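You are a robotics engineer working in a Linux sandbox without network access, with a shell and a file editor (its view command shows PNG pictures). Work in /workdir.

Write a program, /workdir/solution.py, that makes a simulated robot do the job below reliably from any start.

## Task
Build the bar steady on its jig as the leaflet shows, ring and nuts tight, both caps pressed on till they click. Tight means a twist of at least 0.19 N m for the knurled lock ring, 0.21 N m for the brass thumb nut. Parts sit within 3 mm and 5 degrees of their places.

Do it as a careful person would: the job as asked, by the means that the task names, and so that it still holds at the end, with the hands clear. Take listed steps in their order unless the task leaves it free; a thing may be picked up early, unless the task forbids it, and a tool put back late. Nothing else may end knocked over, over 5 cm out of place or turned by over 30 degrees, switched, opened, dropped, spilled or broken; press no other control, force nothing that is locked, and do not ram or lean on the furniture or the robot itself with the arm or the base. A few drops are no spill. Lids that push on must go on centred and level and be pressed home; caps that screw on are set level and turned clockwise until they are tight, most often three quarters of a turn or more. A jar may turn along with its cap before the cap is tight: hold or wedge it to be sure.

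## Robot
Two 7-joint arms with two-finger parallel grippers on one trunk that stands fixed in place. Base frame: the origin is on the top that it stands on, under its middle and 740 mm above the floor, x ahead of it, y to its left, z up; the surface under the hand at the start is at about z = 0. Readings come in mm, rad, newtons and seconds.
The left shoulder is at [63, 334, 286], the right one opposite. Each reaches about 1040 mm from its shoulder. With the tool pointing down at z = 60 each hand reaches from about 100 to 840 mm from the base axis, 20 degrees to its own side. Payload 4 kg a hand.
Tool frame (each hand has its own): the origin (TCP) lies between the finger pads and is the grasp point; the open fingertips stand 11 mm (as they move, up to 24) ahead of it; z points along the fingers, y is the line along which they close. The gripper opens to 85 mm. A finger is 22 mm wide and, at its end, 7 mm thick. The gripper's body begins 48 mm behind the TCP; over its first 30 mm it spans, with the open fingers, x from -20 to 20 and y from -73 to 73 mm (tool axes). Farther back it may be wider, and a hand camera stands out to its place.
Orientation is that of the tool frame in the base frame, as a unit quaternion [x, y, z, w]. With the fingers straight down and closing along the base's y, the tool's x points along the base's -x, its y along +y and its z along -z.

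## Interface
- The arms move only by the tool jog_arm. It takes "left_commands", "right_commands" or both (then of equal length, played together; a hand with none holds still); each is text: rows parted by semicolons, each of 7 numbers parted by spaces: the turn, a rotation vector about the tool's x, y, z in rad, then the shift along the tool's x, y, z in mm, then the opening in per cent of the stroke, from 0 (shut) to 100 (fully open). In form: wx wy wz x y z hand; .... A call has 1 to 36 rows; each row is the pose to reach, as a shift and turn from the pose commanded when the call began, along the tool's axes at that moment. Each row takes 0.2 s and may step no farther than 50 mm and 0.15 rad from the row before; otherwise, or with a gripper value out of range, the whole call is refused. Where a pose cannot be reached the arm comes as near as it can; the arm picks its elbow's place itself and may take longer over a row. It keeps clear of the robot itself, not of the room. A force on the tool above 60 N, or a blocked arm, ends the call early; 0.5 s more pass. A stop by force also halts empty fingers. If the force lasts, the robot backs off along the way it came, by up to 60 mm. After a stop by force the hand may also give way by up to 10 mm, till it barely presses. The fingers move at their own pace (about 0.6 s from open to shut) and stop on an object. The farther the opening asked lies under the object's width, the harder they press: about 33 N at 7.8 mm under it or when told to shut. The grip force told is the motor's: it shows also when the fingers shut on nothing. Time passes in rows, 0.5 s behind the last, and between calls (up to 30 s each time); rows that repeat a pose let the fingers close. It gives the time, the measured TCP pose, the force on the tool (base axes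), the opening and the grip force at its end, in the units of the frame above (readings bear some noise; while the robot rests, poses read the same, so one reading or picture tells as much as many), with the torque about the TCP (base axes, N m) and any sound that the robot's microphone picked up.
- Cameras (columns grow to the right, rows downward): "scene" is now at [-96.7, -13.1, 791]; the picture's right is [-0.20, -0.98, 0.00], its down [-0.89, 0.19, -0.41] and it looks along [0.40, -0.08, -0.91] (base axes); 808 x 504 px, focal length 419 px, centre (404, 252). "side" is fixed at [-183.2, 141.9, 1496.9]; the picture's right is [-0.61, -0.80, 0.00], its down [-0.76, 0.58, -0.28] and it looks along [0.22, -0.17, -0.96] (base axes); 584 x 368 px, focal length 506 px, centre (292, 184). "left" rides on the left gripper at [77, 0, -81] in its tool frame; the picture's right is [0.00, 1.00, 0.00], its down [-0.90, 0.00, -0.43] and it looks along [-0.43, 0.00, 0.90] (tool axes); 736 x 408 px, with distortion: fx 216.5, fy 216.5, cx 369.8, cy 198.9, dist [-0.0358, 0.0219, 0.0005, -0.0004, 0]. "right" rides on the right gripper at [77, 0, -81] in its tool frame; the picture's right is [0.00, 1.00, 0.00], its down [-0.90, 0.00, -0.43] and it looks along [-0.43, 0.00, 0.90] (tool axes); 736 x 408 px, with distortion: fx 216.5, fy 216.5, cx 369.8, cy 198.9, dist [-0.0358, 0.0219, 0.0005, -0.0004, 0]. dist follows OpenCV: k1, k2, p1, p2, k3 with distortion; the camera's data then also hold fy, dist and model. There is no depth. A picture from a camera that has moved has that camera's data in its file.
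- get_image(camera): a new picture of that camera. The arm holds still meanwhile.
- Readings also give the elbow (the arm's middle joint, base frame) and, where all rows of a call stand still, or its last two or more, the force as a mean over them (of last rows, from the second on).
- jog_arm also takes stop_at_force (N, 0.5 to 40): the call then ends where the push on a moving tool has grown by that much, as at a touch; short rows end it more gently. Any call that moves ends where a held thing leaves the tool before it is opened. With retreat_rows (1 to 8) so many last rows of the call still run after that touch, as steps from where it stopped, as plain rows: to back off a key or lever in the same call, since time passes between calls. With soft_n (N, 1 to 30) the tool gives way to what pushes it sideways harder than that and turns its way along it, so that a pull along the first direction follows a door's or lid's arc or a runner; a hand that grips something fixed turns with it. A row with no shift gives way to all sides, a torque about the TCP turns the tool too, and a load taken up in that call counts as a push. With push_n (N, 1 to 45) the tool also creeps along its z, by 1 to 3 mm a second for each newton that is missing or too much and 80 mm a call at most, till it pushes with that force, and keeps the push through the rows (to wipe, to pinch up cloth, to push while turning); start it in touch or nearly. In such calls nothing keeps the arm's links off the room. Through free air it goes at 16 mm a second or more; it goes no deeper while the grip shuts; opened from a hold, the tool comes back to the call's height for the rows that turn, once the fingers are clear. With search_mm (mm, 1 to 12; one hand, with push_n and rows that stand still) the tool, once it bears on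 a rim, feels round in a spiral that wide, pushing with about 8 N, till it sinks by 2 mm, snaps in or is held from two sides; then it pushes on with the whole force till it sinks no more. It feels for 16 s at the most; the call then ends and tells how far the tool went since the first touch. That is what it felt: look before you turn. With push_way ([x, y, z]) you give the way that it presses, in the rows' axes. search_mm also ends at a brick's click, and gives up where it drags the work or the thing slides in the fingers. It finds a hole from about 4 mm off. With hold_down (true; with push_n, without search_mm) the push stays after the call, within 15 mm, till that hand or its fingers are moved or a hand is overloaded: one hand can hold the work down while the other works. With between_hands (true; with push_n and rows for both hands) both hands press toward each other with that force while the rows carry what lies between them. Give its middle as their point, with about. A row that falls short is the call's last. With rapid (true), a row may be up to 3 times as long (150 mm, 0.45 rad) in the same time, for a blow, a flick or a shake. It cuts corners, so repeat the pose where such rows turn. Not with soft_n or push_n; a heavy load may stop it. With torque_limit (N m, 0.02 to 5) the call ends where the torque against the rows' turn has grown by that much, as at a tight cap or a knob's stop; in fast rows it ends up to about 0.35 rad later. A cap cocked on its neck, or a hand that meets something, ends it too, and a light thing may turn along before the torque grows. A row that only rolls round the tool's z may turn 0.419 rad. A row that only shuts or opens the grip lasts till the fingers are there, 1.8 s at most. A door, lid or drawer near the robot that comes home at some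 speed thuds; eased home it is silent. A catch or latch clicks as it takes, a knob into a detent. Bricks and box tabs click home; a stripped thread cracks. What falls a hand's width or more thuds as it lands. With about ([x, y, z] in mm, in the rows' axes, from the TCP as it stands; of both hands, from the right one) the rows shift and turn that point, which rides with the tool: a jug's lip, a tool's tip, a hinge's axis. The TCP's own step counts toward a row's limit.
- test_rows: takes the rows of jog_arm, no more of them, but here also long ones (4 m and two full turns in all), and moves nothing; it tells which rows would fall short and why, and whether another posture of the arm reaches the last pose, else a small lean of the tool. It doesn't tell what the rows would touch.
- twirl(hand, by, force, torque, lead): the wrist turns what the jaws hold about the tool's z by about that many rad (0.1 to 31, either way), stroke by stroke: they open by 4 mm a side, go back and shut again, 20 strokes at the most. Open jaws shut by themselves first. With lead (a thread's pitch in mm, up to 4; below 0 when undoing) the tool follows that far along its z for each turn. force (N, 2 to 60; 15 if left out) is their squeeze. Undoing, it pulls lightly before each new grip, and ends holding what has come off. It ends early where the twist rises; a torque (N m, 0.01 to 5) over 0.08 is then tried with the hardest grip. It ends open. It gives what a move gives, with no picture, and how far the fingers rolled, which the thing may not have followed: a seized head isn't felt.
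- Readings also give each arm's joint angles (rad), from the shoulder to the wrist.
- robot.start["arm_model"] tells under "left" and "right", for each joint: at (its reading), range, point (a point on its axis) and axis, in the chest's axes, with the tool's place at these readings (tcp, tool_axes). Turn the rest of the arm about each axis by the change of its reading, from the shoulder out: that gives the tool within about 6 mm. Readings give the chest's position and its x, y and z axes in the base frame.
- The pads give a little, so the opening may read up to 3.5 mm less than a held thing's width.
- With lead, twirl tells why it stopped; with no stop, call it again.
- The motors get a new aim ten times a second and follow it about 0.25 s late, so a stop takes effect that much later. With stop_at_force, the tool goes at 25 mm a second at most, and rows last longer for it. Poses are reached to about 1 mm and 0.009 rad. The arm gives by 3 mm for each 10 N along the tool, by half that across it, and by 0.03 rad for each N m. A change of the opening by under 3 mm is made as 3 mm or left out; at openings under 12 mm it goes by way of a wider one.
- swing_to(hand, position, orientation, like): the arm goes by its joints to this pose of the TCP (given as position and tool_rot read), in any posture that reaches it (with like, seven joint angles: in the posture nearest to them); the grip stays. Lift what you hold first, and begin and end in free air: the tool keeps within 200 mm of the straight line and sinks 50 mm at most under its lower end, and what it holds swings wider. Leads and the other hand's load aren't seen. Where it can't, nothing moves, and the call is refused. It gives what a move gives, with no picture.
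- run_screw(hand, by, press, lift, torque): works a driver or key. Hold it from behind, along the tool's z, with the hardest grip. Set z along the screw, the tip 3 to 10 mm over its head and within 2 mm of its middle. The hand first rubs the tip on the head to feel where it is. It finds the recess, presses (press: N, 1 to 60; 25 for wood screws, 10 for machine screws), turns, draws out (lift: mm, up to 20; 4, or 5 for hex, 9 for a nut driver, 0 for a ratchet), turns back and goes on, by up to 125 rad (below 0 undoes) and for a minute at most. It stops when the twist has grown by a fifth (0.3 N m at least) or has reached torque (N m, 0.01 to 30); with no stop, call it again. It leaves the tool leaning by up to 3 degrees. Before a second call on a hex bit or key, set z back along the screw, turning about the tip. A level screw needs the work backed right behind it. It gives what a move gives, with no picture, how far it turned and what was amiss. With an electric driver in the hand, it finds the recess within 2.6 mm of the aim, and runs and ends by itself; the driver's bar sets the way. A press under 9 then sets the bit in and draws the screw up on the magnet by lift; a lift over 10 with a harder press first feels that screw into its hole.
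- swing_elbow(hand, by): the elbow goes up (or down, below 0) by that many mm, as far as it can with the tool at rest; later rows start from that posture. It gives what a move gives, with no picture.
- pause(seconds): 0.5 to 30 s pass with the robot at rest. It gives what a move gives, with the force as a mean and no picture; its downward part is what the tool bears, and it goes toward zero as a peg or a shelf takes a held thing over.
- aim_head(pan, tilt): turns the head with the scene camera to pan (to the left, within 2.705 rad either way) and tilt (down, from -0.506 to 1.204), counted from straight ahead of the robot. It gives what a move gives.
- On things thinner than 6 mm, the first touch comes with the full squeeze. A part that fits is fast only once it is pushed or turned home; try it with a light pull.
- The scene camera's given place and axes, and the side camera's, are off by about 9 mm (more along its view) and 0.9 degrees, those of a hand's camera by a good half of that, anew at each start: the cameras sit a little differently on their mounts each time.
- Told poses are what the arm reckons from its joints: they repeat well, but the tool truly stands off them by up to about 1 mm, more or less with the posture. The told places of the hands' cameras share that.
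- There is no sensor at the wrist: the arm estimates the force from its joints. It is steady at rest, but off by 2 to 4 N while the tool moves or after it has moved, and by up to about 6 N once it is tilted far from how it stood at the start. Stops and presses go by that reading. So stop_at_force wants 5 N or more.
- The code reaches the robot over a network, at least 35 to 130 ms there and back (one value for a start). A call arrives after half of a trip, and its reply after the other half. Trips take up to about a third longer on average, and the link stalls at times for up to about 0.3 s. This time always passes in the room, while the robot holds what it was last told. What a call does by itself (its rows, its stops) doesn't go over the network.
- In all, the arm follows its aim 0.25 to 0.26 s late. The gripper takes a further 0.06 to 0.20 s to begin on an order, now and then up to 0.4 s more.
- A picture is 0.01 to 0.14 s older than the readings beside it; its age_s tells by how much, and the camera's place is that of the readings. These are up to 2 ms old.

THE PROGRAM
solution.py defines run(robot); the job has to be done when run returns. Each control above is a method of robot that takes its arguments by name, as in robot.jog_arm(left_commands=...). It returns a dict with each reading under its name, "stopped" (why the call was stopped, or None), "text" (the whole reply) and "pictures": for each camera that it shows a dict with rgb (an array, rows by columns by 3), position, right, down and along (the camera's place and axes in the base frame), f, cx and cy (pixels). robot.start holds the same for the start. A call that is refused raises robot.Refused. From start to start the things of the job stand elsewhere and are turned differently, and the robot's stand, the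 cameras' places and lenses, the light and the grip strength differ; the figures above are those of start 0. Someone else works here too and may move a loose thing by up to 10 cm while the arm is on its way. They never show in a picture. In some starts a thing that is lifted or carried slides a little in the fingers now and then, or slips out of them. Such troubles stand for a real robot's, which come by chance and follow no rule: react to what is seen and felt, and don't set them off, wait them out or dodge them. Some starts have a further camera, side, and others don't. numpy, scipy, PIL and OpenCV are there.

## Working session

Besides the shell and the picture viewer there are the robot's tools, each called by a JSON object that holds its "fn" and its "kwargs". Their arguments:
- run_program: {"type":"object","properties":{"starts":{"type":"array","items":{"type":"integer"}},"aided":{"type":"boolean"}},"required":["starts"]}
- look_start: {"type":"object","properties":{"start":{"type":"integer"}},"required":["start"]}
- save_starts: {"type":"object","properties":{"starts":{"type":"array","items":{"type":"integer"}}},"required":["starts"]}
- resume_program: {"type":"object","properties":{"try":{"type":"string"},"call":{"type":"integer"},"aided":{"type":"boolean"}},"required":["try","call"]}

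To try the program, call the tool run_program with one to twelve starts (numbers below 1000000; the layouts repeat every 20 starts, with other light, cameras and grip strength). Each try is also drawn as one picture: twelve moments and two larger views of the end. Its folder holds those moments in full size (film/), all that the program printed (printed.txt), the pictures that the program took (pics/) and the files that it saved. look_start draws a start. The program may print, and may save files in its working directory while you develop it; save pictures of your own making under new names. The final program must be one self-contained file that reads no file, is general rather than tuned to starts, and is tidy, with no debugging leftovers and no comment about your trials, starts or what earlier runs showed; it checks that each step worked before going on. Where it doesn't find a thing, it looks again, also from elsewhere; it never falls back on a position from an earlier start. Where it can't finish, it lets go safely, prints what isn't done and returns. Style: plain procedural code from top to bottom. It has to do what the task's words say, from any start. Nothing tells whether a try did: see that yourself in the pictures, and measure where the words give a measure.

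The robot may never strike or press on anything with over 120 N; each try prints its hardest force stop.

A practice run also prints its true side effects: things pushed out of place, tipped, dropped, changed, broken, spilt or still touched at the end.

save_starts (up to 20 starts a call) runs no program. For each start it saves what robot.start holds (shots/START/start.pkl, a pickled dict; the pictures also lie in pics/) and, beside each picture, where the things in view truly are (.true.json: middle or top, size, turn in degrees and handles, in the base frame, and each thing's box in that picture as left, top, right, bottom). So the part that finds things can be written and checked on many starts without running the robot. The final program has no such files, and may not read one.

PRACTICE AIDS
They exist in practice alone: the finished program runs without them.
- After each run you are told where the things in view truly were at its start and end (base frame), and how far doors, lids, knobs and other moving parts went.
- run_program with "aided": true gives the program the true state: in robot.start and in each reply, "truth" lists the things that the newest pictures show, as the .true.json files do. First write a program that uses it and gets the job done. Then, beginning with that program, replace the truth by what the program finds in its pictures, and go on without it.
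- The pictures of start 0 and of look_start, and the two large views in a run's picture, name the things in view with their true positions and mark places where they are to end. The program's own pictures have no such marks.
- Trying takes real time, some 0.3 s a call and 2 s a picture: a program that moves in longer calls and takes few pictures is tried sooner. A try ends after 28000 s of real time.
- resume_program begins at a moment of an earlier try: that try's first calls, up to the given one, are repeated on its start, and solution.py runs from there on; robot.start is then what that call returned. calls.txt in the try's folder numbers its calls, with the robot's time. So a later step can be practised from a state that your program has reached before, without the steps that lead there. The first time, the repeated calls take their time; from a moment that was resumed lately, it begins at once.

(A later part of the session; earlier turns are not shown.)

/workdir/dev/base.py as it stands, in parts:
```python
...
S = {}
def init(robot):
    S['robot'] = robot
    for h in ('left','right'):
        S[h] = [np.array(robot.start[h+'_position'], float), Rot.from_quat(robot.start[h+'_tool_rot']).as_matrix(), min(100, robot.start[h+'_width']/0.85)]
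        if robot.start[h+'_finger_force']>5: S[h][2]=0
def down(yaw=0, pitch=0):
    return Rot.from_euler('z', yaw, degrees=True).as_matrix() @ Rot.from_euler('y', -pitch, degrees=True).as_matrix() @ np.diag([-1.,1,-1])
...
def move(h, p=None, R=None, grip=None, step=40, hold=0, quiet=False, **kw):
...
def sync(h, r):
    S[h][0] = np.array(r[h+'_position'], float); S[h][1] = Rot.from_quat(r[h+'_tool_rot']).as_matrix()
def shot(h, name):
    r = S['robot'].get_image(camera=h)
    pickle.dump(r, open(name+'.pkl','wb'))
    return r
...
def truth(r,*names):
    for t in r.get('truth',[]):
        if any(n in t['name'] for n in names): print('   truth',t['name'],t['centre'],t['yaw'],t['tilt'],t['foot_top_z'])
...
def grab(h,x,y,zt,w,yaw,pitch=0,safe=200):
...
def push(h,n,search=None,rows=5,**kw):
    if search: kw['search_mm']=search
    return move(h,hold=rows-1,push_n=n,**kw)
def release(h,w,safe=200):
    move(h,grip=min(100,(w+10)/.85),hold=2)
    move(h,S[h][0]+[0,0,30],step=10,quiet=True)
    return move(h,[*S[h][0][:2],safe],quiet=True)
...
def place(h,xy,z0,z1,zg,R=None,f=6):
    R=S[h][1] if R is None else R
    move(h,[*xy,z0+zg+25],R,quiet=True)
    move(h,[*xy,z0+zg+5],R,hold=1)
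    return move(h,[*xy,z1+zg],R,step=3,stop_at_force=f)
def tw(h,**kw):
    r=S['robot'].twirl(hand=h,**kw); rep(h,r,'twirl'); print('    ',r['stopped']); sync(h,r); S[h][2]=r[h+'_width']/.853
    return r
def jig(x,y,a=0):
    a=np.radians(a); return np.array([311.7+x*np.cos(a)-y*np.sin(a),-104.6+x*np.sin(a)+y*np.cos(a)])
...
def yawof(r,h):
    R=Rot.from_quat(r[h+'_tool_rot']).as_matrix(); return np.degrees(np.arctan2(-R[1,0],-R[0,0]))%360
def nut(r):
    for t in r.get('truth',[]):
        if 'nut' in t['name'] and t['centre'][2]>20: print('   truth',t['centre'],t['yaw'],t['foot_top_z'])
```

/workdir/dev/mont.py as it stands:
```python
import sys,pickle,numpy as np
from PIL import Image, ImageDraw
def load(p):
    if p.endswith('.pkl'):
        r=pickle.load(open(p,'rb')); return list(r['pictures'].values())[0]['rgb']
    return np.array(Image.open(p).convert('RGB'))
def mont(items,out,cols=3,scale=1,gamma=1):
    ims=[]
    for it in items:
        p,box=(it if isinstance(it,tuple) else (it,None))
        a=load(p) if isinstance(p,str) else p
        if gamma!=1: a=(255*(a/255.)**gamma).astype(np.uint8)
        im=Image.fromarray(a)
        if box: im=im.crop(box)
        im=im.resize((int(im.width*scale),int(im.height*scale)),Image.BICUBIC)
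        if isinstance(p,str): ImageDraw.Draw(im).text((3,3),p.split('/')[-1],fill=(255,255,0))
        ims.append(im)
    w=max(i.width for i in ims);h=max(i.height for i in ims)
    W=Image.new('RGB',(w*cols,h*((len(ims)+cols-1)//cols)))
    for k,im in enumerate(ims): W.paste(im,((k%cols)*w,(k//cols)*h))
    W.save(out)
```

```bash
cd /workdir && cat > dev/short.py <<'EOF'
import re,sys
L=open(sys.argv[1]).read().split('\n')
out=''
for l in L:
    if l.startswith(('roll','twirl')):
        m=re.match(r'(.*?) l (\[.*?\]) F (\[.*?\]) M (\[.*?\]) w (\S+) (\S+) t (\S+) (.*)',l); out+='\n%s %s F %s Mz %s w %s gf %s t %s %s'%(m[1],m[2],m[3],m[4].split(',')[2],m[5],m[6],m[7],m[8][:100])
    elif '] yaw' in l: out+=' yaw'+l.split('yaw')[1]
    elif 'truth [' in l: out+=l
    else: out+='\n'+l[:int(sys.argv[2]) if len(sys.argv)>2 else 250]
print(out)
EOF
python3 dev/short.py runs/011_start0/printed.txt 420; ls runs/002_start0 runs/003_start0 runs/004_start0
```

```text
torque 0.15
twirl [381.2, -104.4, 54.3] F [0.7, 0.4, 0.6] Mz  -0.01] w 41.1 gf 0.2 t 512.4 {'fingers rolled': 0.0, 'strokes': 2}
     the twist at the wrist rose to the torque asked for
ent: [-0.15, -0.14, -0.18] | right_width: 57.2 | right_finger_force: 0.0 | right_joint angles: [-0.227, 0.173, 0.532, 1.712, -0.091, 1.279, -0.789] | right_elbow: [133.1, -353.1, 699.8] | chest position: [-0.1, 0.1, 285.9] | chest axes: [[1.0, 0.0, 0.0], [0.0, 1.0, 0.0], [0.0, 0.0, 1.0]] | head pan, tilt: [-0.204, 1.152] | fingers rolled: 0.0 | strokes: 2 | stopped: the twist at the wrist rose to the torque asked for   truth [382.0, -105.0, 38.0] -32.0 [30.0, 46.0]
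torque 0.2
twirl [381.0, -104.4, 54.3] F [0.2, 2.4, -0.7] Mz  0.11] w 41.1 gf 0.0 t 524.6 {'fingers rolled': 0.0, 'strokes': 2}
     the twist at the wrist rose to the torque asked for
ent: [-0.16, -0.14, -0.17] | right_width: 57.2 | right_finger_force: 0.1 | right_joint angles: [-0.227, 0.173, 0.532, 1.712, -0.091, 1.279, -0.789] | right_elbow: [133.1, -353.1, 699.8] | chest position: [-0.1, 0.1, 285.9] | chest axes: [[1.0, 0.0, 0.0], [0.0, 1.0, 0.0], [0.0, 0.0, 1.0]] | head pan, tilt: [-0.204, 1.152] | fingers rolled: 0.0 | strokes: 2 | stopped: the twist at the wrist rose to the torque asked for   truth [382.0, -105.0, 38.0] -32.0 [30.0, 46.0]
torque 0.25
twirl [381.4, -103.9, 54.4] F [-0.8, -0.1, 0.9] Mz  0.05] w 41.1 gf 0.0 t 534.1 {'fingers rolled': 1.501, 'strokes': 2}
     None
-0.4, 0.1] | right_mean force: [-1.41, -0.42, 0.01] | right_moment: [-0.15, -0.15, -0.16] | right_width: 57.2 | right_finger_force: 0.1 | right_joint angles: [-0.227, 0.173, 0.532, 1.712, -0.091, 1.279, -0.789] | right_elbow: [133.1, -353.1, 699.8] | chest position: [-0.1, 0.1, 285.9] | chest axes: [[1.0, 0.0, 0.0], [0.0, 1.0, 0.0], [0.0, 0.0, 1.0]] | head pan, tilt: [-0.204, 1.152] | fingers rolled: 1.501 | strokes:   truth [382.0, -105.0, 38.0] -32.0 [30.0, 46.0]
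torque 0.3
twirl [381.7, -104.6, 54.5] F [1.1, -0.8, 0.3] Mz  -0.03] w 41.6 gf 0.0 t 548.6 {'fingers rolled': 0.017, 'strokes': 2}
     the twist at the wrist rose to the torque asked for
t: [-0.13, -0.15, -0.17] | right_width: 57.2 | right_finger_force: 0.0 | right_joint angles: [-0.227, 0.173, 0.532, 1.712, -0.091, 1.279, -0.789] | right_elbow: [133.1, -353.1, 699.8] | chest position: [-0.1, 0.1, 285.9] | chest axes: [[1.0, 0.0, 0.0], [0.0, 1.0, 0.0], [0.0, 0.0, 1.0]] | head pan, tilt: [-0.204, 1.152] | fingers rolled: 0.017 | strokes: 2 | stopped: the twist at the wrist rose to the torque asked for   truth [382.0, -105.0, 38.0] -32.0 [30.0, 46.0]
torque 0.35
twirl [381.2, -104.2, 54.4] F [0.3, 0.9, 0.5] Mz  -0.02] w 41.6 gf 0.0 t 564.2 {'fingers rolled': 0.75, 'strokes': 2}
     the twist at the wrist rose to the torque asked for
nt: [-0.13, -0.16, -0.19] | right_width: 57.2 | right_finger_force: 0.0 | right_joint angles: [-0.227, 0.173, 0.532, 1.712, -0.091, 1.279, -0.789] | right_elbow: [133.1, -353.1, 699.8] | chest position: [-0.1, 0.1, 285.9] | chest axes: [[1.0, 0.0, 0.0], [0.0, 1.0, 0.0], [0.0, 0.0, 1.0]] | head pan, tilt: [-0.204, 1.152] | fingers rolled: 0.75 | strokes: 2 | stopped: the twist at the wrist rose to the torque asked for   truth [382.0, -106.0, 38.0] -33.0 [30.0, 46.0]
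torque 0.4
twirl [381.3, -104.4, 54.9] F [0.7, 1.8, -1.2] Mz  0.02] w 41.1 gf 0.0 t 574.9 {'fingers rolled': 1.501, 'strokes': 2}
     None
0.3, -0.1] | right_mean force: [-1.49, -0.34, -0.06] | right_moment: [-0.14, -0.17, -0.2] | right_width: 57.2 | right_finger_force: 0.1 | right_joint angles: [-0.227, 0.173, 0.532, 1.712, -0.091, 1.279, -0.789] | right_elbow: [133.1, -353.1, 699.8] | chest position: [-0.1, 0.1, 285.9] | chest axes: [[1.0, 0.0, 0.0], [0.0, 1.0, 0.0], [0.0, 0.0, 1.0]] | head pan, tilt: [-0.204, 1.152] | fingers rolled: 1.501 | strokes:   truth [382.0, -105.0, 38.0] -34.0 [30.0, 46.0]
torque 0.5
twirl [381.6, -104.5, 54.8] F [1.2, -0.1, -0.1] Mz  0.03] w 41.1 gf 0.0 t 586.4 {'fingers rolled': 1.501, 'strokes': 2}
     None
0.3, -0.1] | right_mean force: [-1.45, -0.29, -0.1] | right_moment: [-0.14, -0.15, -0.18] | right_width: 57.2 | right_finger_force: 0.1 | right_joint angles: [-0.227, 0.173, 0.532, 1.712, -0.091, 1.279, -0.789] | right_elbow: [133.1, -353.1, 699.8] | chest position: [-0.1, 0.1, 285.9] | chest axes: [[1.0, 0.0, 0.0], [0.0, 1.0, 0.0], [0.0, 0.0, 1.0]] | head pan, tilt: [-0.204, 1.152] | fingers rolled: 1.501 | strokes:   truth [382.0, -106.0, 38.0] -34.0 [30.0, 46.0]
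torque 0.7
twirl [381.9, -104.0, 54.6] F [-0.7, 1.5, 0.6] Mz  0.15] w 41.1 gf 0.0 t 596.4 {'fingers rolled': 1.501, 'strokes': 2}
     None
 -0.4, 0.0] | right_mean force: [-1.4, -0.3, -0.01] | right_moment: [-0.14, -0.14, -0.19] | right_width: 57.2 | right_finger_force: 0.1 | right_joint angles: [-0.227, 0.173, 0.532, 1.712, -0.091, 1.279, -0.789] | right_elbow: [131.9, -353.1, 700.0] | chest position: [-0.1, 0.1, 285.9] | chest axes: [[1.0, 0.0, 0.0], [0.0, 1.0, 0.0], [0.0, 0.0, 1.0]] | head pan, tilt: [-0.204, 1.152] | fingers rolled: 1.501 | strokes:   truth [382.0, -106.0, 38.0] -35.0 [30.0, 46.0]
[ 381.28 -104.78   54.56] l [381.2, -104.6, 54.6] F [0.4, 2.5, -0.5] M [-0.22, 0.02, -0.03] w 27.6 33.1 t 601.6 {}
roll 0.20 [381.2, -104.8, 54.6] F [-2.0, 2.4, -0.6] Mz  0.19] w 28.1 gf 32.5 t 602.4 {} yaw 188.9
roll 0.20 [381.8, -105.0, 54.5] F [-0.4, -0.1, -0.2] Mz  0.17] w 27.6 gf 32.5 t 603.2 {} yaw 177.6
roll 0.20 [381.7, -105.1, 54.5] F [0.4, 0.3, -0.6] Mz  0.17] w 28.1 gf 33.2 t 604.0 {} yaw 166.1
roll 0.20 [381.7, -105.1, 54.6] F [-1.7, 0.1, 1.0] Mz  0.18] w 27.6 gf 32.7 t 604.8 {} yaw 154.8
roll 0.20 [381.8, -105.2, 54.5] F [-0.8, 1.4, -1.4] Mz  0.27] w 28.1 gf 33.1 t 605.5 {} yaw 143.1
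roll 0.20 [381.7, -105.3, 54.5] F [0.1, 0.1, 0.5] Mz  0.24] w 27.6 gf 32.6 t 606.3 {} yaw 131.3
roll 0.20 [381.7, -105.4, 54.6] F [0.4, 0.9, 1.1] Mz  0.24] w 28.1 gf 33.1 t 607.1 {} yaw 120.0
roll 0.20 [381.7, -105.5, 54.6] F [0.3, 0.8, 0.0] Mz  0.32] w 27.6 gf 32.9 t 607.9 {} yaw 108.7   truth [382.0, -106.0, 38.0] -36.0 [30.0, 46.0]
roll -0.05 [381.8, -105.4, 54.5] F [0.7, 1.0, 0.6] Mz  -0.11] w 27.3 gf 32.9 t 608.8 {} yaw 111.0   truth [382.0, -106.0, 38.0] -36.0 [30.0, 46.0]
roll -0.05 [381.8, -105.3, 54.5] F [2.1, -0.3, -1.7] Mz  -0.21] w 27.6 gf 32.7 t 609.6 {} yaw 113.7   truth [382.0, -106.0, 38.0] -35.0 [30.0, 46.0]
roll -0.05 [381.9, -105.1, 54.5] F [1.7, 0.7, -1.1] Mz  -0.29] w 27.6 gf 33.3 t 610.5 {} yaw 116.5   truth [382.0, -105.0, 38.0] -35.0 [30.0, 46.0]
roll -0.05 [382.0, -105.1, 54.4] F [0.0, 1.1, -0.2] Mz  -0.22] w 27.6 gf 32.7 t 611.4 {} yaw 119.3   truth [382.0, -105.0, 38.0] -34.0 [30.0, 46.0]
roll -0.05 [381.7, -104.7, 54.4] F [2.2, 0.8, 0.4] Mz  -0.17] w 28.1 gf 33.0 t 612.2 {} yaw 122.4   truth [382.0, -105.0, 38.0] -34.0 [30.0, 46.0]
roll -0.05 [381.8, -104.8, 54.3] F [1.8, 2.7, 0.0] Mz  -0.14] w 28.1 gf 32.7 t 613.1 {} yaw 125.2   truth [382.0, -105.0, 38.0] -34.0 [30.0, 46.0]
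roll -0.05 [381.9, -105.0, 54.3] F [1.0, 1.1, 1.4] Mz  -0.19] w 27.6 gf 33.6 t 614.0 {} yaw 127.9   truth [382.0, -105.0, 38.0] -34.0 [30.0, 46.0]
roll -0.05 [381.9, -105.0, 54.3] F [0.6, 1.1, -0.3] Mz  -0.04] w 27.6 gf 33.1 t 614.8 {} yaw 131.0   truth [382.0, -105.0, 38.0] -34.0 [30.0, 46.0]
roll -0.05 [381.9, -105.0, 54.2] F [1.9, 0.5, 0.1] Mz  -0.21] w 27.6 gf 32.8 t 615.7 {} yaw 133.5   truth [382.0, -105.0, 38.0] -34.0 [30.0, 46.0]
roll -0.05 [381.9, -105.0, 54.2] F [1.1, 0.4, -0.3] Mz  -0.38] w 27.3 gf 32.5 t 616.6 {} yaw 136.3   truth [382.0, -105.0, 38.0] -33.0 [30.0, 46.0]
roll -0.05 [382.0, -105.0, 54.2] F [1.2, -1.1, -2.4] Mz  -0.39] w 27.6 gf 32.7 t 617.4 {} yaw 139.1   truth [382.0, -105.0, 38.0] -33.0 [30.0, 46.0]
roll -0.05 [382.0, -105.0, 54.1] F [0.4, -0.9, 0.0] Mz  -0.19] w 27.6 gf 32.9 t 618.3 {} yaw 142.1   truth [382.0, -105.0, 38.0] -33.0 [30.0, 46.0]
[ 381.23 -104.67   54.58] l [382.0, -105.0, 54.1] F [0.7, -0.8, 0.0] M [0.04, -0.05, 0.06] w 38.5 0.0 t 619.8 {}
   truth blue steady housing [325.0, -105.0, 37.0] -90.0 0 [12.0, 62.0]
   truth brass thumb nut [382.0, -105.0, 38.0] -33.0 0 [30.0, 46.0]
   truth brass thumb nut [162.0, -251.0, 8.0] -123.0 0 [0.0, 16.0]
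   truth brass thumb nut [466.0, -473.0, 8.0] 2.0 0 [0.0, 16.0]

runs/002_start0:
calls.txt
cap.pkl
film
film.png
hous.pkl
jig6.pkl
jig7.pkl
jig8.pkl
leaf0.pkl
leaf1.pkl
leaf2.pkl
leaf3.pkl
leaf4.pkl
leaf5.pkl
links.pkl
nut.pkl
pics
printed.txt
sleeve.pkl
solution.py

runs/003_start0:
calls.txt
film
film.png
hous00.pkl
hous01.pkl
hous02.pkl
hous03.pkl
hous04.pkl
hous05.pkl
jigL00.pkl
jigL01.pkl
jigL02.pkl
jigL03.pkl
jigL04.pkl
jigL05.pkl
jigL06.pkl
jigL07.pkl
jigL08.pkl
jigL09.pkl
jigL10.pkl
jigL11.pkl
jigL12.pkl
jigL13.pkl
jigR00.pkl
jigR01.pkl
jigR02.pkl
jigR03.pkl
jigR04.pkl
jigR05.pkl
jigR06.pkl
jigR07.pkl
jigR08.pkl
jigR09.pkl
jigR10.pkl
link00.pkl
link01.pkl
link02.pkl
link03.pkl
pics
post0.pkl
post1.pkl
printed.txt
sleeve0.pkl
sleeve1.pkl
solution.py

runs/004_start0:
calls.txt
film
film.png
handA.pkl
handB.pkl
handC.pkl
handD.pkl
mastA.pkl
mastB.pkl
open0.pkl
open100.pkl
open15.pkl
open35.pkl
open55.pkl
open75.pkl
pics
printed.txt
s1.pkl
s2.pkl
solution.py
```

```bash
cd /workdir && cat > dev/e11.py <<'EOF'
def yaws(r,name,zmin=20):
    return [t['yaw'] for t in r.get('truth',[]) if name in t['name'] and t['centre'][2]>zmin]
def series(tag,n,a,grip,name=None,every=1,**kw):
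    out=[]
    for k in range(n):
        m=int(np.ceil(abs(a)/0.41))
        rows=';'.join('0 0 %.4f 0 0 0 %.2f'%(a*j/m,grip) for j in range(1,m+1))
        r=S['robot'].jog_arm(left_commands=rows,**kw)
        p,R,_=S['left']; S['left']=[p,R@Rot.from_rotvec([0,0,a]).as_matrix(),grip]
        if r['stopped'] or kw.get('push_n'): sync('left',r)
        s='%.2f'%r['left_moment'][2]
        if name and (k+1)%every==0: q=shot('left','x'); s+='(%.0f:%s)'%(yawof(r,'left'),yaws(q,name))
        out.append((r['left_moment'][2],s))
        if any('sound' in k for k in r): print('SOUND',[v for k,v in r.items() if 'sound' in k])
    print(tag,'mean %.3f'%np.mean([o[0] for o in out]),' '.join(o[1] for o in out),'z',r['left_position'],r['left_ft_force'],r['left_finger_force'])
def run(robot):
    init(robot)
    P=jig(0,0)
    move('left',S['left'][0]*[1,1,0]+[0,0,130],quiet=True)
    move('left',[*P,130],down(200),grip=70/.853,quiet=True)
    series('free+',12,0.05,70/.853); series('free-',12,-0.05,70/.853)
    move('left',[*P,84],down(200),step=8,quiet=True)
    move('left',grip=0,hold=1)
    series('ring+',16,0.04,0,'lock')
    series('ring+',8,0.15,0,'lock',4)
    series('ring-',20,-0.04,0,'lock')
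    series('ring+',24,0.04,0,'lock',2)
    release('left',56)
    r=shot('left','nut_t'); truth(r,'lock','housing','sleeve')
EOF
cat dev/base.py dev/e11.py > solution.py; tail -1 runs/011_start0/calls.txt; python3 -c "
import sys; sys.path.insert(0,'dev')
from mont import *
mont([('runs/002_start0/nut.pkl',(250,40,490,240)),('runs/002_start0/cap.pkl',(250,40,490,240)),('runs/011_start0/nut_t.pkl',(200,100,560,400))],'tmp/a.png',cols=3,scale=2)
import pickle
s=pickle.load(open('shots/3/start.pkl','rb')); print(s.keys()); print(s.get('text','')[:1500])
"
```

```text
344 622.4 s get_image
dict_keys(['stopped', 'text', 'time', 'left_position', 'left_tool_rot', 'left_ft_force', 'left_moment', 'left_width', 'left_finger_force', 'left_joint angles', 'left_elbow', 'right_position', 'right_tool_rot', 'right_ft_force', 'right_moment', 'right_width', 'right_finger_force', 'right_joint angles', 'right_elbow', 'chest position', 'chest axes', 'head pan, tilt', 'pictures', 'arm_model'])
time: 0.0
left_position: [371.3, -59.5, 339.8]
left_tool_rot: [0.0, 1.0, -0.001, 0.0]
left_ft_force: [0.0, 0.0, 0.0]
left_moment: [0.0, 0.0, 0.0]
left_width: 85.2
left_finger_force: 0.1
left_joint angles: [0.944, 0.452, 0.089, 1.166, -0.038, 1.524, 2.278]
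left_elbow: [171.9, 184.2, 664.0]
right_position: [457.0, -526.9, 340.8]
right_tool_rot: [0.0, 1.0, 0.0, 0.001]
right_ft_force: [0.0, 0.0, 0.0]
right_moment: [0.0, 0.0, 0.0]
right_width: 85.2
right_finger_force: 0.0
right_joint angles: [0.07, 0.367, 0.796, 1.391, -0.26, 1.491, -2.428]
right_elbow: [214.8, -325.9, 676.9]
chest position: [-0.1, 0.1, 285.9]
chest axes: [[1.0, 0.0, 0.0], [0.0, 1.0, 0.0], [0.0, 0.0, 1.0]]
head pan, tilt: [-0.059, 1.077]
```

View /workdir/tmp/a.png

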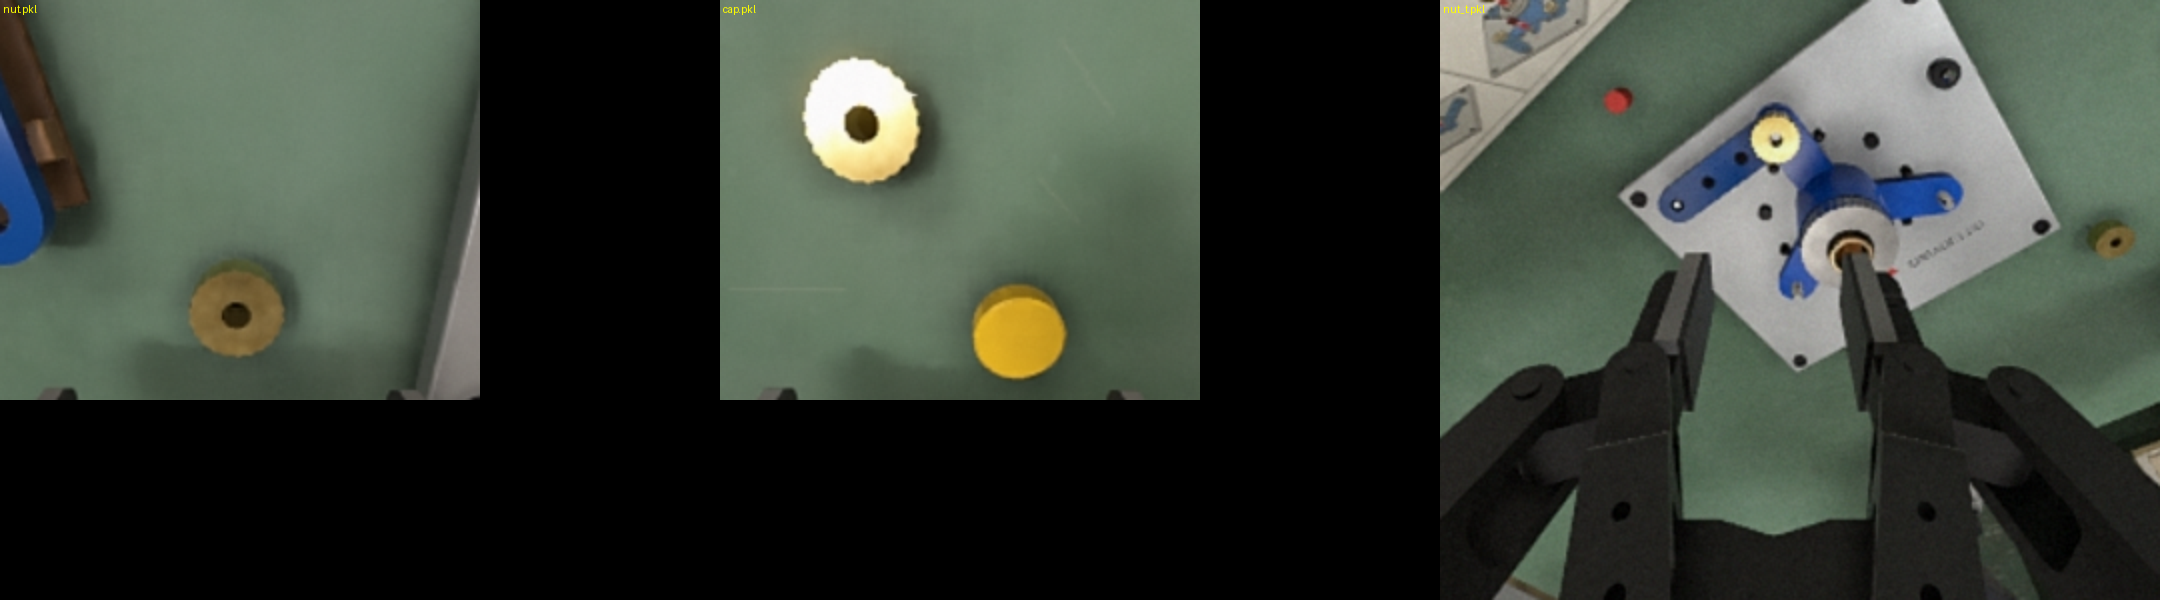

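{"fn": "resume_program", "kwargs": {"try": "011_start0", "call": 344, "aided": true}}

```text
start 0: the program ran to its end; ended at 710 s after 150 calls; force stops 0; side effects: none; picture: runs/012_start0/film.png
truly, at the start (base frame, mm): bronze sleeve middle [120.0, 193.0, 35.0], turned 140.0 degrees; blue steady housing middle [389.0, 260.0, 25.0], turned 105.0 degrees; ball bearing middle [118.0, 29.0, 6.0], turned -149.0 degrees; ball bearing middle [29.0, 85.0, 6.0], turned -5.0 degrees; black spacer ring middle [308.0, 93.0, 6.0], turned 25.0 degrees; short link middle [238.0, -361.0, 19.0], turned 14.0 degrees; short link middle [251.0, -416.0, 19.0], turned 14.0 degrees; short link middle [265.0, -471.0, 19.0], turned 14.0 degrees; knurled lock ring middle [125.0, -147.0, 9.0], turned 95.0 degrees; brass thumb nut middle [308.0, -290.0, 8.0], turned -162.0 degrees; brass thumb nut middle [162.0, -251.0, 8.0], turned -123.0 degrees; brass thumb nut middle [466.0, -473.0, 8.0], turned 2.0 degrees; yellow dust cap middle [524.0, -431.0, 10.0], turned 34.0 degrees; red grease cap middle [454.0, -34.0, 8.0], turned -36.0 degrees; leaflet middle [589.0, -91.0, 133.0], turned -88.0 degrees; rusty tack plate middle [450.0, -980.0, 225.0], turned 0.0 degrees
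truly, at the end (base frame, mm): bronze sleeve middle [312.0, -105.0, 47.0], turned 144.0 degrees; blue steady housing middle [325.0, -105.0, 37.0], turned -91.0 degrees; short link middle [382.0, -64.0, 26.0], turned -90.0 degrees; short link middle [251.0, -416.0, 19.0], turned 14.0 degrees; short link middle [265.0, -471.0, 19.0], turned 14.0 degrees; knurled lock ring middle [312.0, -105.0, 66.0], turned 95.0 degrees; brass thumb nut middle [382.0, -106.0, 38.0], turned -33.0 degrees; brass thumb nut middle [162.0, -251.0, 8.0], turned -123.0 degrees; brass thumb nut middle [466.0, -473.0, 8.0], turned 2.0 degrees; yellow dust cap middle [524.0, -431.0, 10.0], turned 34.0 degrees; red grease cap middle [454.0, -34.0, 8.0], turned -36.0 degrees; leaflet middle [589.0, -91.0, 133.0], turned -88.0 degrees; wooden link rest middle [251.0, -416.0, 8.0], turned 14.0 degrees; rusty tack plate middle [450.0, -980.0, 225.0], turned 0.0 degrees
free+ mean 0.036 0.08 0.04 -0.02 -0.03 0.04 -0.01 0.15 0.16 0.02 0.01 0.05 -0.06 z [311.2, -104.1, 130.1] [-0.2, 0.6, -0.3] 0.0
free- mean 0.005 -0.06 0.01 0.11 -0.15 0.07 0.00 -0.04 0.05 -0.03 0.06 0.02 0.02 z [310.7, -104.2, 129.8] [0.5, 2.3, 1.0] 0.0
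[ 311.64 -104.66   83.7 ] l [311.5, -104.5, 84.0] F [0.1, 0.9, 3.1] M [-0.16, -0.02, 0.06] w 55.9 32.7 t 648.0 {}
ring+ mean 0.445 0.34(198:[96.0]) 0.22(196:[95.0]) 0.37(194:[95.0]) 0.67(192:[95.0]) 0.70(190:[95.0]) 0.53(187:[95.0]) 0.46(184:[95.0]) 0.35(182:[95.0]) 0.30(180:[95.0]) 0.40(178:[95.0]) 0.63(176:[95.0]) 0.60(174:[95.0]) 0.49(171:[95.0]) 0.47(169:[95.0]) 0.26(166:[95.0]) 0.33(164:[95.0]) z [311.7, -104.4, 83.6] [-1.5, 3.4, -0.3] 32.5
ring+ mean 0.457 0.43 0.43 0.36 0.71(130:[95.0]) 0.26 0.82 0.23 0.42(96:[95.0]) z [311.8, -105.1, 83.9] [-0.9, 0.6, -1.1] 32.8
ring- mean -0.125 -0.18(96:[96.0]) -0.34(98:[98.0]) -0.31(101:[100.0]) -0.32(103:[103.0]) -0.24(105:[105.0]) -0.20(108:[107.0]) -0.16(110:[110.0]) -0.11(112:[112.0]) -0.22(115:[114.0]) -0.11(117:[117.0]) -0.07(120:[119.0]) -0.02(122:[121.0]) -0.07(124:[124.0]) 0.08(127:[126.0]) -0.04(129:[128.0]) -0.04(131:[130.0]) -0.13(134:[133.0]) -0.02(136:[135.0]) 0.03(138:[137.0]) -0.03(140:[140.0]) z [312.2, -105.1, 83.9] [1.7, 1.0, 0.6] 32.7
ring+ mean 0.204 0.02 0.08(136:[135.0]) 0.06 0.00(131:[131.0]) -0.01 0.06(127:[126.0]) 0.12 0.10(122:[122.0]) 0.06 0.17(118:[117.0]) 0.27 0.25(113:[113.0]) 0.15 0.24(109:[108.0]) 0.31 0.30(104:[104.0]) 0.29 0.23(100:[99.0]) 0.35 0.38(95:[95.0]) 0.41 0.23(90:[95.0]) 0.30 0.52(86:[95.0]) z [311.8, -104.9, 84.0] [0.6, 2.1, 1.2] 32.1
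[ 311.56 -104.56   83.88] l [311.8, -104.9, 83.9] F [1.1, 1.9, 1.1] M [-0.32, 0.05, 0.07] w 66.0 0.1 t 707.0 {}
   truth bronze sleeve [312.0, -105.0, 47.0] 144.0 0 [12.0, 82.0]
   truth blue steady housing [325.0, -105.0, 37.0] -91.0 0 [12.0, 62.0]
   truth knurled lock ring [312.0, -105.0, 66.0] 95.0 0 [57.0, 75.0]
```

```bash
cd /workdir && sed -n '1,/^def run/p' dev/e11.py | head -n -1 >> dev/base.py && cat > dev/e12.py <<'EOF'
def run(robot):
    init(robot)
    P=jig(70,-0.6)
    move('left',S['left'][0]*[1,1,0]+[0,0,130],quiet=True)
    move('left',[*P,130],down(110),grip=38/.853,quiet=True)
    move('left',[*P,54.5],step=8,quiet=True)
    move('left',grip=0,hold=1)
    series('nut-',40,-0.04,0,'nut',2)
    series('nut+',50,0.04,0,'nut',2)
    series('nut-',40,-0.04,0,'nut',2)
    series('nut+',50,0.04,0,'nut',2)
    release('left',28)
    r=shot('left','nut_t'); truth(r,'nut','housing')
EOF
cat dev/base.py dev/e12.py > solution.py; tail -1 runs/012_start0/calls.txt
```

```text
494 709.8 s get_image
```

{"fn": "resume_program", "kwargs": {"try": "012_start0", "call": 494, "aided": true}}

```text
start 0: the program ran to its end; ended at 870 s after 278 calls; force stops 0; side effects: none; picture: runs/013_start0/film.png
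truly, at the start (base frame, mm): bronze sleeve middle [120.0, 193.0, 35.0], turned 140.0 degrees; blue steady housing middle [389.0, 260.0, 25.0], turned 105.0 degrees; ball bearing middle [118.0, 29.0, 6.0], turned -149.0 degrees; ball bearing middle [29.0, 85.0, 6.0], turned -5.0 degrees; black spacer ring middle [308.0, 93.0, 6.0], turned 25.0 degrees; short link middle [238.0, -361.0, 19.0], turned 14.0 degrees; short link middle [251.0, -416.0, 19.0], turned 14.0 degrees; short link middle [265.0, -471.0, 19.0], turned 14.0 degrees; knurled lock ring middle [125.0, -147.0, 9.0], turned 95.0 degrees; brass thumb nut middle [308.0, -290.0, 8.0], turned -162.0 degrees; brass thumb nut middle [162.0, -251.0, 8.0], turned -123.0 degrees; brass thumb nut middle [466.0, -473.0, 8.0], turned 2.0 degrees; yellow dust cap middle [524.0, -431.0, 10.0], turned 34.0 degrees; red grease cap middle [454.0, -34.0, 8.0], turned -36.0 degrees; leaflet middle [589.0, -91.0, 133.0], turned -88.0 degrees; rusty tack plate middle [450.0, -980.0, 225.0], turned 0.0 degrees
truly, at the end (base frame, mm): bronze sleeve middle [312.0, -105.0, 47.0], turned 144.0 degrees; blue steady housing middle [325.0, -105.0, 37.0], turned -90.0 degrees; short link middle [382.0, -64.0, 26.0], turned -90.0 degrees; short link middle [251.0, -416.0, 19.0], turned 14.0 degrees; short link middle [265.0, -471.0, 19.0], turned 14.0 degrees; knurled lock ring middle [312.0, -105.0, 66.0], turned 95.0 degrees; brass thumb nut middle [382.0, -106.0, 38.0], turned -31.0 degrees; brass thumb nut middle [162.0, -251.0, 8.0], turned -123.0 degrees; brass thumb nut middle [466.0, -473.0, 8.0], turned 2.0 degrees; yellow dust cap middle [524.0, -431.0, 10.0], turned 34.0 degrees; red grease cap middle [454.0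, -34.0, 8.0], turned -36.0 degrees; leaflet middle [589.0, -91.0, 133.0], turned -88.0 degrees; wooden link rest middle [251.0, -416.0, 8.0], turned 14.0 degrees; rusty tack plate middle [450.0, -980.0, 225.0], turned 0.0 degrees
.23 -0.18(146:[-25.0]) -0.02 0.01(151:[-20.0]) -0.02 0.00(156:[-15.0]) -0.06 0.01(160:[-11.0]) -0.04 -0.05(165:[-6.0]) 0.00 -0.01(169:[-2.0]) -0.03 -0.04(174:[3.0]) -0.03 0.00(179:[8.0]) 0.00 -0.02(183:[12.0]) 0.02 0.06(188:[17.0]) -0.09 -0.05(192:[21.0]) -0.05 -0.05(197:[26.0]) -0.01 0.09(201:[30.0]) z [381.9, -104.5, 54.4] [0.4, 4.1, 0.1] 33.0
nut+ mean 0.171 0.06 0.08(197:[26.0]) -0.02 0.09(192:[22.0]) 0.09 0.03(188:[17.0]) 0.19 0.07(183:[12.0]) -0.07 0.06(179:[8.0]) 0.07 0.07(174:[3.0]) 0.02 0.06(169:[-1.0]) 0.04 0.03(165:[-6.0]) 0.10 0.13(160:[-10.0]) 0.15 0.26(156:[-15.0]) 0.10 0.19(152:[-18.0]) 0.16 0.11(147:[-21.0]) 0.33 0.31(142:[-24.0]) 0.34 0.23(138:[-27.0]) 0.38 0.32(133:[-29.0]) 0.25 0.27(129:[-30.0]) 0.27 0.09(124:[-30.0]) 0.23 0.25(119:[-30.0]) 0.26 0.32(115:[-31.0]) 0.33 0.32(110:[-31.0]) 0.29 0.28(106:[-31.0]) 0.24 0.16(101:[-32.0]) 0.12 0.16(96:[-32.0]) 0.15 0.13(92:[-32.0]) 0.26 0.20(87:[-32.0]) z [381.7, -105.7, 54.7] [0.4, 1.9, 0.7] 32.5
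nut- mean -0.026 -0.11 -0.17(91:[-32.0]) -0.14 -0.22(96:[-30.0]) -0.23 -0.04(100:[-26.0]) -0.09 -0.12(105:[-21.0]) -0.09 -0.11(110:[-16.0]) -0.03 -0.11(114:[-11.0]) 0.00 -0.01(119:[-7.0]) -0.19 0.04(123:[-2.0]) -0.03 0.09(128:[2.0]) -0.05 -0.04(132:[7.0]) -0.01 -0.02(137:[11.0]) 0.00 0.05(142:[16.0]) 0.04 -0.03(147:[21.0]) 0.06 0.06(151:[25.0]) 0.07 0.05(156:[30.0]) 0.02 0.02(160:[34.0]) 0.11 -0.03(165:[39.0]) 0.12 0.00(169:[43.0]) -0.03 0.05(174:[48.0]) 0.06 0.04(178:[53.0]) z [382.2, -104.9, 54.4] [1.2, 4.0, 1.3] 32.1
nut+ mean 0.124 0.01 0.00(174:[48.0]) 0.03 0.01(169:[44.0]) 0.05 0.07(165:[39.0]) 0.00 0.07(160:[35.0]) 0.04 0.03(156:[30.0]) 0.01 0.01(151:[25.0]) 0.01 0.01(147:[21.0]) 0.06 0.13(142:[16.0]) 0.17 0.07(137:[12.0]) 0.15 0.15(133:[7.0]) -0.01 0.12(128:[3.0]) 0.02 0.08(124:[-2.0]) 0.04 0.04(119:[-6.0]) 0.06 0.09(115:[-11.0]) 0.07 0.10(110:[-16.0]) 0.21 0.22(105:[-19.0]) 0.16 0.09(101:[-22.0]) 0.08 0.26(96:[-25.0]) 0.29 0.28(92:[-28.0]) 0.32 0.24(88:[-29.0]) 0.29 0.26(83:[-30.0]) 0.09 0.16(78:[-30.0]) 0.25 0.19(73:[-30.0]) 0.30 0.25(69:[-30.0]) 0.34 0.25(65:[-31.0]) z [381.4, -106.0, 54.5] [-1.5, 2.0, 1.1] 32.7
[ 381.66 -105.22   54.94] l [381.4, -106.0, 54.4] F [-1.1, 1.7, 0.7] M [-0.29, -0.32, -0.08] w 38.5 0.1 t 866.9 {}
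   truth blue steady housing [325.0, -105.0, 37.0] -90.0 0 [12.0, 62.0]
   truth brass thumb nut [382.0, -106.0, 38.0] -31.0 0 [30.0, 46.0]
   truth brass thumb nut [162.0, -251.0, 8.0] -123.0 0 [0.0, 16.0]
   truth brass thumb nut [466.0, -473.0, 8.0] 2.0 0 [0.0, 16.0]
```

```bash
cd /workdir && cat > dev/e13.py <<'EOF'
def ny(tag):
    r=shot('left','x'); print(tag,yaws(r,'nut'),yaws(r,'housing'),[t['centre'] for t in r['truth'] if 'nut' in t['name'] and t['centre'][2]>20]); return yaws(r,'nut')[0]
def qroll(a,grip,step,**kw):
    n=int(np.ceil(abs(a)/step))
    rows=';'.join('0 0 %.4f 0 0 0 %.2f'%(a*k/n,grip) for k in range(1,n+1))
    r=S['robot'].jog_arm(left_commands=rows,**kw)
    p,R,_=S['left']; S['left']=[p,R@Rot.from_rotvec([0,0,a]).as_matrix(),grip]
    if r['stopped'] or kw.get('push_n'): sync('left',r); print(r['stopped'])
    if 'sound' in r['text']: print('SOUND',r['text'][-200:])
    return r
def reset(P,z=54.5):
    move('left',grip=38/.853,quiet=True)
    move('left',[*P,z],down(150),quiet=True)
    move('left',grip=0,hold=1,quiet=True)
    for k in range(12):
        qroll(-0.3,0,0.06)
        r=shot('left','x')
        if yaws(r,'nut')[0]>-15: break
    print('  loosened in',k+1,yaws(r,'nut'))
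    move('left',grip=38/.853,quiet=True)
    move('left',[*P,z],down(240),quiet=True)
def run(robot):
    init(robot)
    P=jig(70,-0.8)
    move('left',S['left'][0]*[1,1,0]+[0,0,100],quiet=True)
    move('left',[*P,100],down(150),grip=38/.853,quiet=True)
    move('left',[*P,54.5],step=8,quiet=True)
    for name,step,z,kw in (('fast',0.41,54.5,{}),('mid',0.1,54.5,{}),('slow',0.04,54.5,{}),('high',0.1,62,{}),('rapid',0.44,54.5,dict(rapid=True))):
        reset(P,z)
        move('left',grip=0,hold=1,quiet=True)
        for k in range(3):
            qroll(1.3,0,step,**kw); ny(name)
        move('left',grip=38/.853,quiet=True); ny(name+' open')
    reset(P)
    for k in range(2):
        r=tw('left',by=2,force=60,torque=1); ny('twirl60')
    release('left',28)
    r=shot('left','nut_t'); truth(r,'nut','housing')
EOF
cat dev/base.py dev/e13.py > solution.py; tail -1 runs/013_start0/calls.txt
```

```text
772 869.7 s get_image
```

{"fn": "resume_program", "kwargs": {"try": "013_start0", "call": 772, "aided": true}}

```text
start 0: the program ran to its end; ended at 1038 s after 120 calls; force stops 0; side effects: none; picture: runs/014_start0/film.png
truly, at the start (base frame, mm): bronze sleeve middle [120.0, 193.0, 35.0], turned 140.0 degrees; blue steady housing middle [389.0, 260.0, 25.0], turned 105.0 degrees; ball bearing middle [118.0, 29.0, 6.0], turned -149.0 degrees; ball bearing middle [29.0, 85.0, 6.0], turned -5.0 degrees; black spacer ring middle [308.0, 93.0, 6.0], turned 25.0 degrees; short link middle [238.0, -361.0, 19.0], turned 14.0 degrees; short link middle [251.0, -416.0, 19.0], turned 14.0 degrees; short link middle [265.0, -471.0, 19.0], turned 14.0 degrees; knurled lock ring middle [125.0, -147.0, 9.0], turned 95.0 degrees; brass thumb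 nut middle [308.0, -290.0, 8.0], turned -162.0 degrees; brass thumb nut middle [162.0, -251.0, 8.0], turned -123.0 degrees; brass thumb nut middle [466.0, -473.0, 8.0], turned 2.0 degrees; yellow dust cap middle [524.0, -431.0, 10.0], turned 34.0 degrees; red grease cap middle [454.0, -34.0, 8.0], turned -36.0 degrees; leaflet middle [589.0, -91.0, 133.0], turned -88.0 degrees; rusty tack plate middle [450.0, -980.0, 225.0], turned 0.0 degrees
truly, at the end (base frame, mm): bronze sleeve middle [312.0, -105.0, 47.0], turned 144.0 degrees; blue steady housing middle [325.0, -105.0, 37.0], turned -90.0 degrees; short link middle [382.0, -64.0, 26.0], turned -91.0 degrees; short link middle [251.0, -416.0, 19.0], turned 14.0 degrees; short link middle [265.0, -471.0, 19.0], turned 14.0 degrees; knurled lock ring middle [312.0, -105.0, 66.0], turned 95.0 degrees; brass thumb nut middle [382.0, -106.0, 38.0], turned -32.0 degrees; brass thumb nut middle [162.0, -251.0, 8.0], turned -123.0 degrees; brass thumb nut middle [466.0, -473.0, 8.0], turned 2.0 degrees; yellow dust cap middle [524.0, -431.0, 10.0], turned 34.0 degrees; red grease cap middle [454.0, -34.0, 8.0], turned -36.0 degrees; leaflet middle [589.0, -91.0, 133.0], turned -88.0 degrees; wooden link rest middle [251.0, -416.0, 8.0], turned 14.0 degrees; rusty tack plate middle [450.0, -980.0, 225.0], turned 0.0 degrees
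  loosened in 2 [-12.0]
fast [-32.0] [-91.0] [[382.0, -106.0, 38.0]]
fast [-32.0] [-91.0] [[382.0, -106.0, 38.0]]
fast [-32.0] [-91.0] [[382.0, -106.0, 38.0]]
fast open [-33.0] [-91.0] [[382.0, -106.0, 38.0]]
  loosened in 3 [-11.0]
mid [-31.0] [-90.0] [[382.0, -106.0, 38.0]]
mid [-31.0] [-91.0] [[382.0, -106.0, 38.0]]
mid [-32.0] [-91.0] [[382.0, -106.0, 38.0]]
mid open [-32.0] [-91.0] [[382.0, -106.0, 38.0]]
  loosened in 2 [-12.0]
slow [-31.0] [-91.0] [[382.0, -106.0, 38.0]]
slow [-32.0] [-91.0] [[382.0, -106.0, 38.0]]
slow [-33.0] [-91.0] [[382.0, -106.0, 38.0]]
slow open [-33.0] [-91.0] [[382.0, -106.0, 38.0]]
  loosened in 4 [3.0]
high [-32.0] [-91.0] [[382.0, -106.0, 38.0]]
high [-32.0] [-91.0] [[382.0, -106.0, 38.0]]
high [-33.0] [-91.0] [[382.0, -106.0, 38.0]]
high open [-33.0] [-91.0] [[382.0, -106.0, 38.0]]
  loosened in 3 [-13.0]
rapid [-31.0] [-90.0] [[382.0, -106.0, 38.0]]
rapid [-32.0] [-90.0] [[382.0, -106.0, 38.0]]
rapid [-32.0] [-90.0] [[382.0, -106.0, 38.0]]
rapid open [-32.0] [-90.0] [[382.0, -106.0, 38.0]]
  loosened in 3 [-2.0]
twirl l [382.5, -105.0, 54.8] F [1.0, 1.1, -1.0] M [-0.24, 0.07, -0.08] w 41.1 0.1 t 1026.0 {'fingers rolled': 2.007, 'strokes': 2}
     None
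twirl60 [-31.0] [-90.0] [[382.0, -106.0, 38.0]]
twirl l [382.3, -105.4, 54.7] F [1.2, 2.3, -1.4] M [-0.41, 0.03, 0.03] w 41.6 0.0 t 1033.8 {'fingers rolled': 2.007, 'strokes': 2}
     None
twirl60 [-32.0] [-90.0] [[382.0, -106.0, 38.0]]
[ 382.3 -105.4   54.7] l [382.3, -105.4, 54.7] F [1.2, 2.2, -1.5] M [-0.4, 0.06, 0.02] w 37.7 0.1 t 1035.0 {}
   truth blue steady housing [325.0, -105.0, 37.0] -90.0 0 [12.0, 62.0]
   truth brass thumb nut [382.0, -106.0, 38.0] -32.0 0 [30.0, 46.0]
   truth brass thumb nut [162.0, -251.0, 8.0] -123.0 0 [0.0, 16.0]
   truth brass thumb nut [466.0, -473.0, 8.0] 2.0 0 [0.0, 16.0]
```

```bash
cd /workdir
sed -n '1,/^def run/p' dev/e13.py | head -n -1 >> dev/base.py && cat > dev/e14.py <<'EOF'
def run(robot):
    init(robot)
    move('left',[400,-50,150],down(180),quiet=True)
    z=grab('left',454,-34,5,14,180,safe=150)
    N=jig(-47.5,0)
    r=shot('left','red_held'); truth(r,'red')
    move('left',[*N,150],down(180),quiet=True)
    move('left',[*N,z+40],quiet=True); r=shot('left','red_hover'); truth(r,'red')
    r=place('left',N,36,18,z,down(180)); r=shot('left','red_on'); truth(r,'red')
    for n in (6,12):
        r=push('left',n); print(r['text'][-300:]); r=shot('left','x'); truth(r,'red')
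    r=release('left',14,safe=130); r=shot('left','red_done'); truth(r,'red')
    move('left',grip=0,quiet=True)
    move('left',[*N,48+24.4+5],quiet=True)
    r=move('left',[*N,30+24.4],step=3,stop_at_force=6)
    for n in (10,20,30,40):
        r=push('left',n); r=shot('left','x'); truth(r,'red')
    move('left',[*N,150],quiet=True); r=shot('left','red_done2'); truth(r,'red')
    move('left',[400,300,280],down(60),quiet=True)
    move('left',[330,560,300],down(60),quiet=True)
    move('right',[450,-450,250],down(180),quiet=True)
    z=grab('right',524,-431,10,27,180)
    r=shot('right','yel_held'); truth(r,'yellow')
    P=jig(0,0)
    move('right',[*P,200],down(180),quiet=True)
    r=place('right',P,84,66,z,down(180)); r=shot('right','yel_on'); truth(r,'yellow')
    for n in (6,12):
        r=push('right',n); r=shot('right','x'); truth(r,'yellow')
    r=release('right',27,safe=170); r=shot('right','yel_done'); truth(r,'yellow')
    move('right',grip=0,quiet=True)
    move('right',[*P,102+24.4+3],quiet=True)
    r=move('right',[*P,85+24.4],step=3,stop_at_force=6)
    for n in (10,20,30,40):
        r=push('right',n); r=shot('right','x'); truth(r,'yellow')
    move('right',[*P,180],quiet=True); r=shot('right','yel_done2'); truth(r,'yellow')
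EOF
cat dev/base.py dev/e14.py > solution.py; tail -1 runs/014_start0/calls.txt; grep -n "" runs/014_start0/calls.txt | sed -n '770,892p' | awk '{printf "%s:%s ", $2,substr($4,1,3)}'
```

```text
892 1037.6 s get_image
868.2:jog 869.6:jog 869.7:get 870.9:jog 873.7:jog 875.5:jog 876.2:jog 877.0:jog 878.4:jog 880.0:jog 880.0:get 881.6:jog 881.7:get 882.7:jog 884.7:jog 886.1:jog 887.6:jog 887.6:get 889.3:jog 889.3:get 891.2:jog 891.3:get 892.3:jog 892.4:get 893.2:jog 897.4:jog 898.6:jog 900.2:jog 900.2:get 901.9:jog 901.9:get 903.5:jog 903.6:get 904.6:jog 906.3:jog 907.5:jog 910.6:jog 910.7:get 913.9:jog 914.0:get 917.2:jog 917.3:get 918.3:jog 918.4:get 919.2:jog 923.1:jog 924.5:jog 926.1:jog 926.2:get 927.8:jog 927.9:get 929.0:jog 931.0:jog 932.2:jog 939.4:jog 939.4:get 946.6:jog 946.7:get 953.9:jog 954.0:get 955.0:jog 955.1:get 955.9:jog 959.8:jog 961.2:jog 962.8:jog 962.9:get 964.5:jog 964.5:get 966.1:jog 966.2:get 967.8:jog 967.9:get 968.9:jog 970.1:jog 971.4:jog 974.6:jog 974.7:get 977.9:jog 978.0:get 981.2:jog 981.2:get 982.2:jog 982.3:get 983.2:jog 987.2:jog 988.4:jog 990.0:jog 990.0:get 991.6:jog 991.7:get 993.3:jog 993.4:get 994.4:jog 996.0:jog 997.2:jog 999.0:jog 999.0:get 1000.9:jog 1001.0:get 1002.9:jog 1003.0:get 1004.0:jog 1004.0:get 1004.8:jog 1008.8:jog 1010.2:jog 1011.8:jog 1011.8:get 1013.5:jog 1013.5:get 1015.1:jog 1015.2:get 1016.4:jog 1018.0:jog 1026.0:twi 1026.1:get 1033.8:twi 1033.8:get 1035.0:jog 1036.2:jog 1037.5:jog 1037.6:get 
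```

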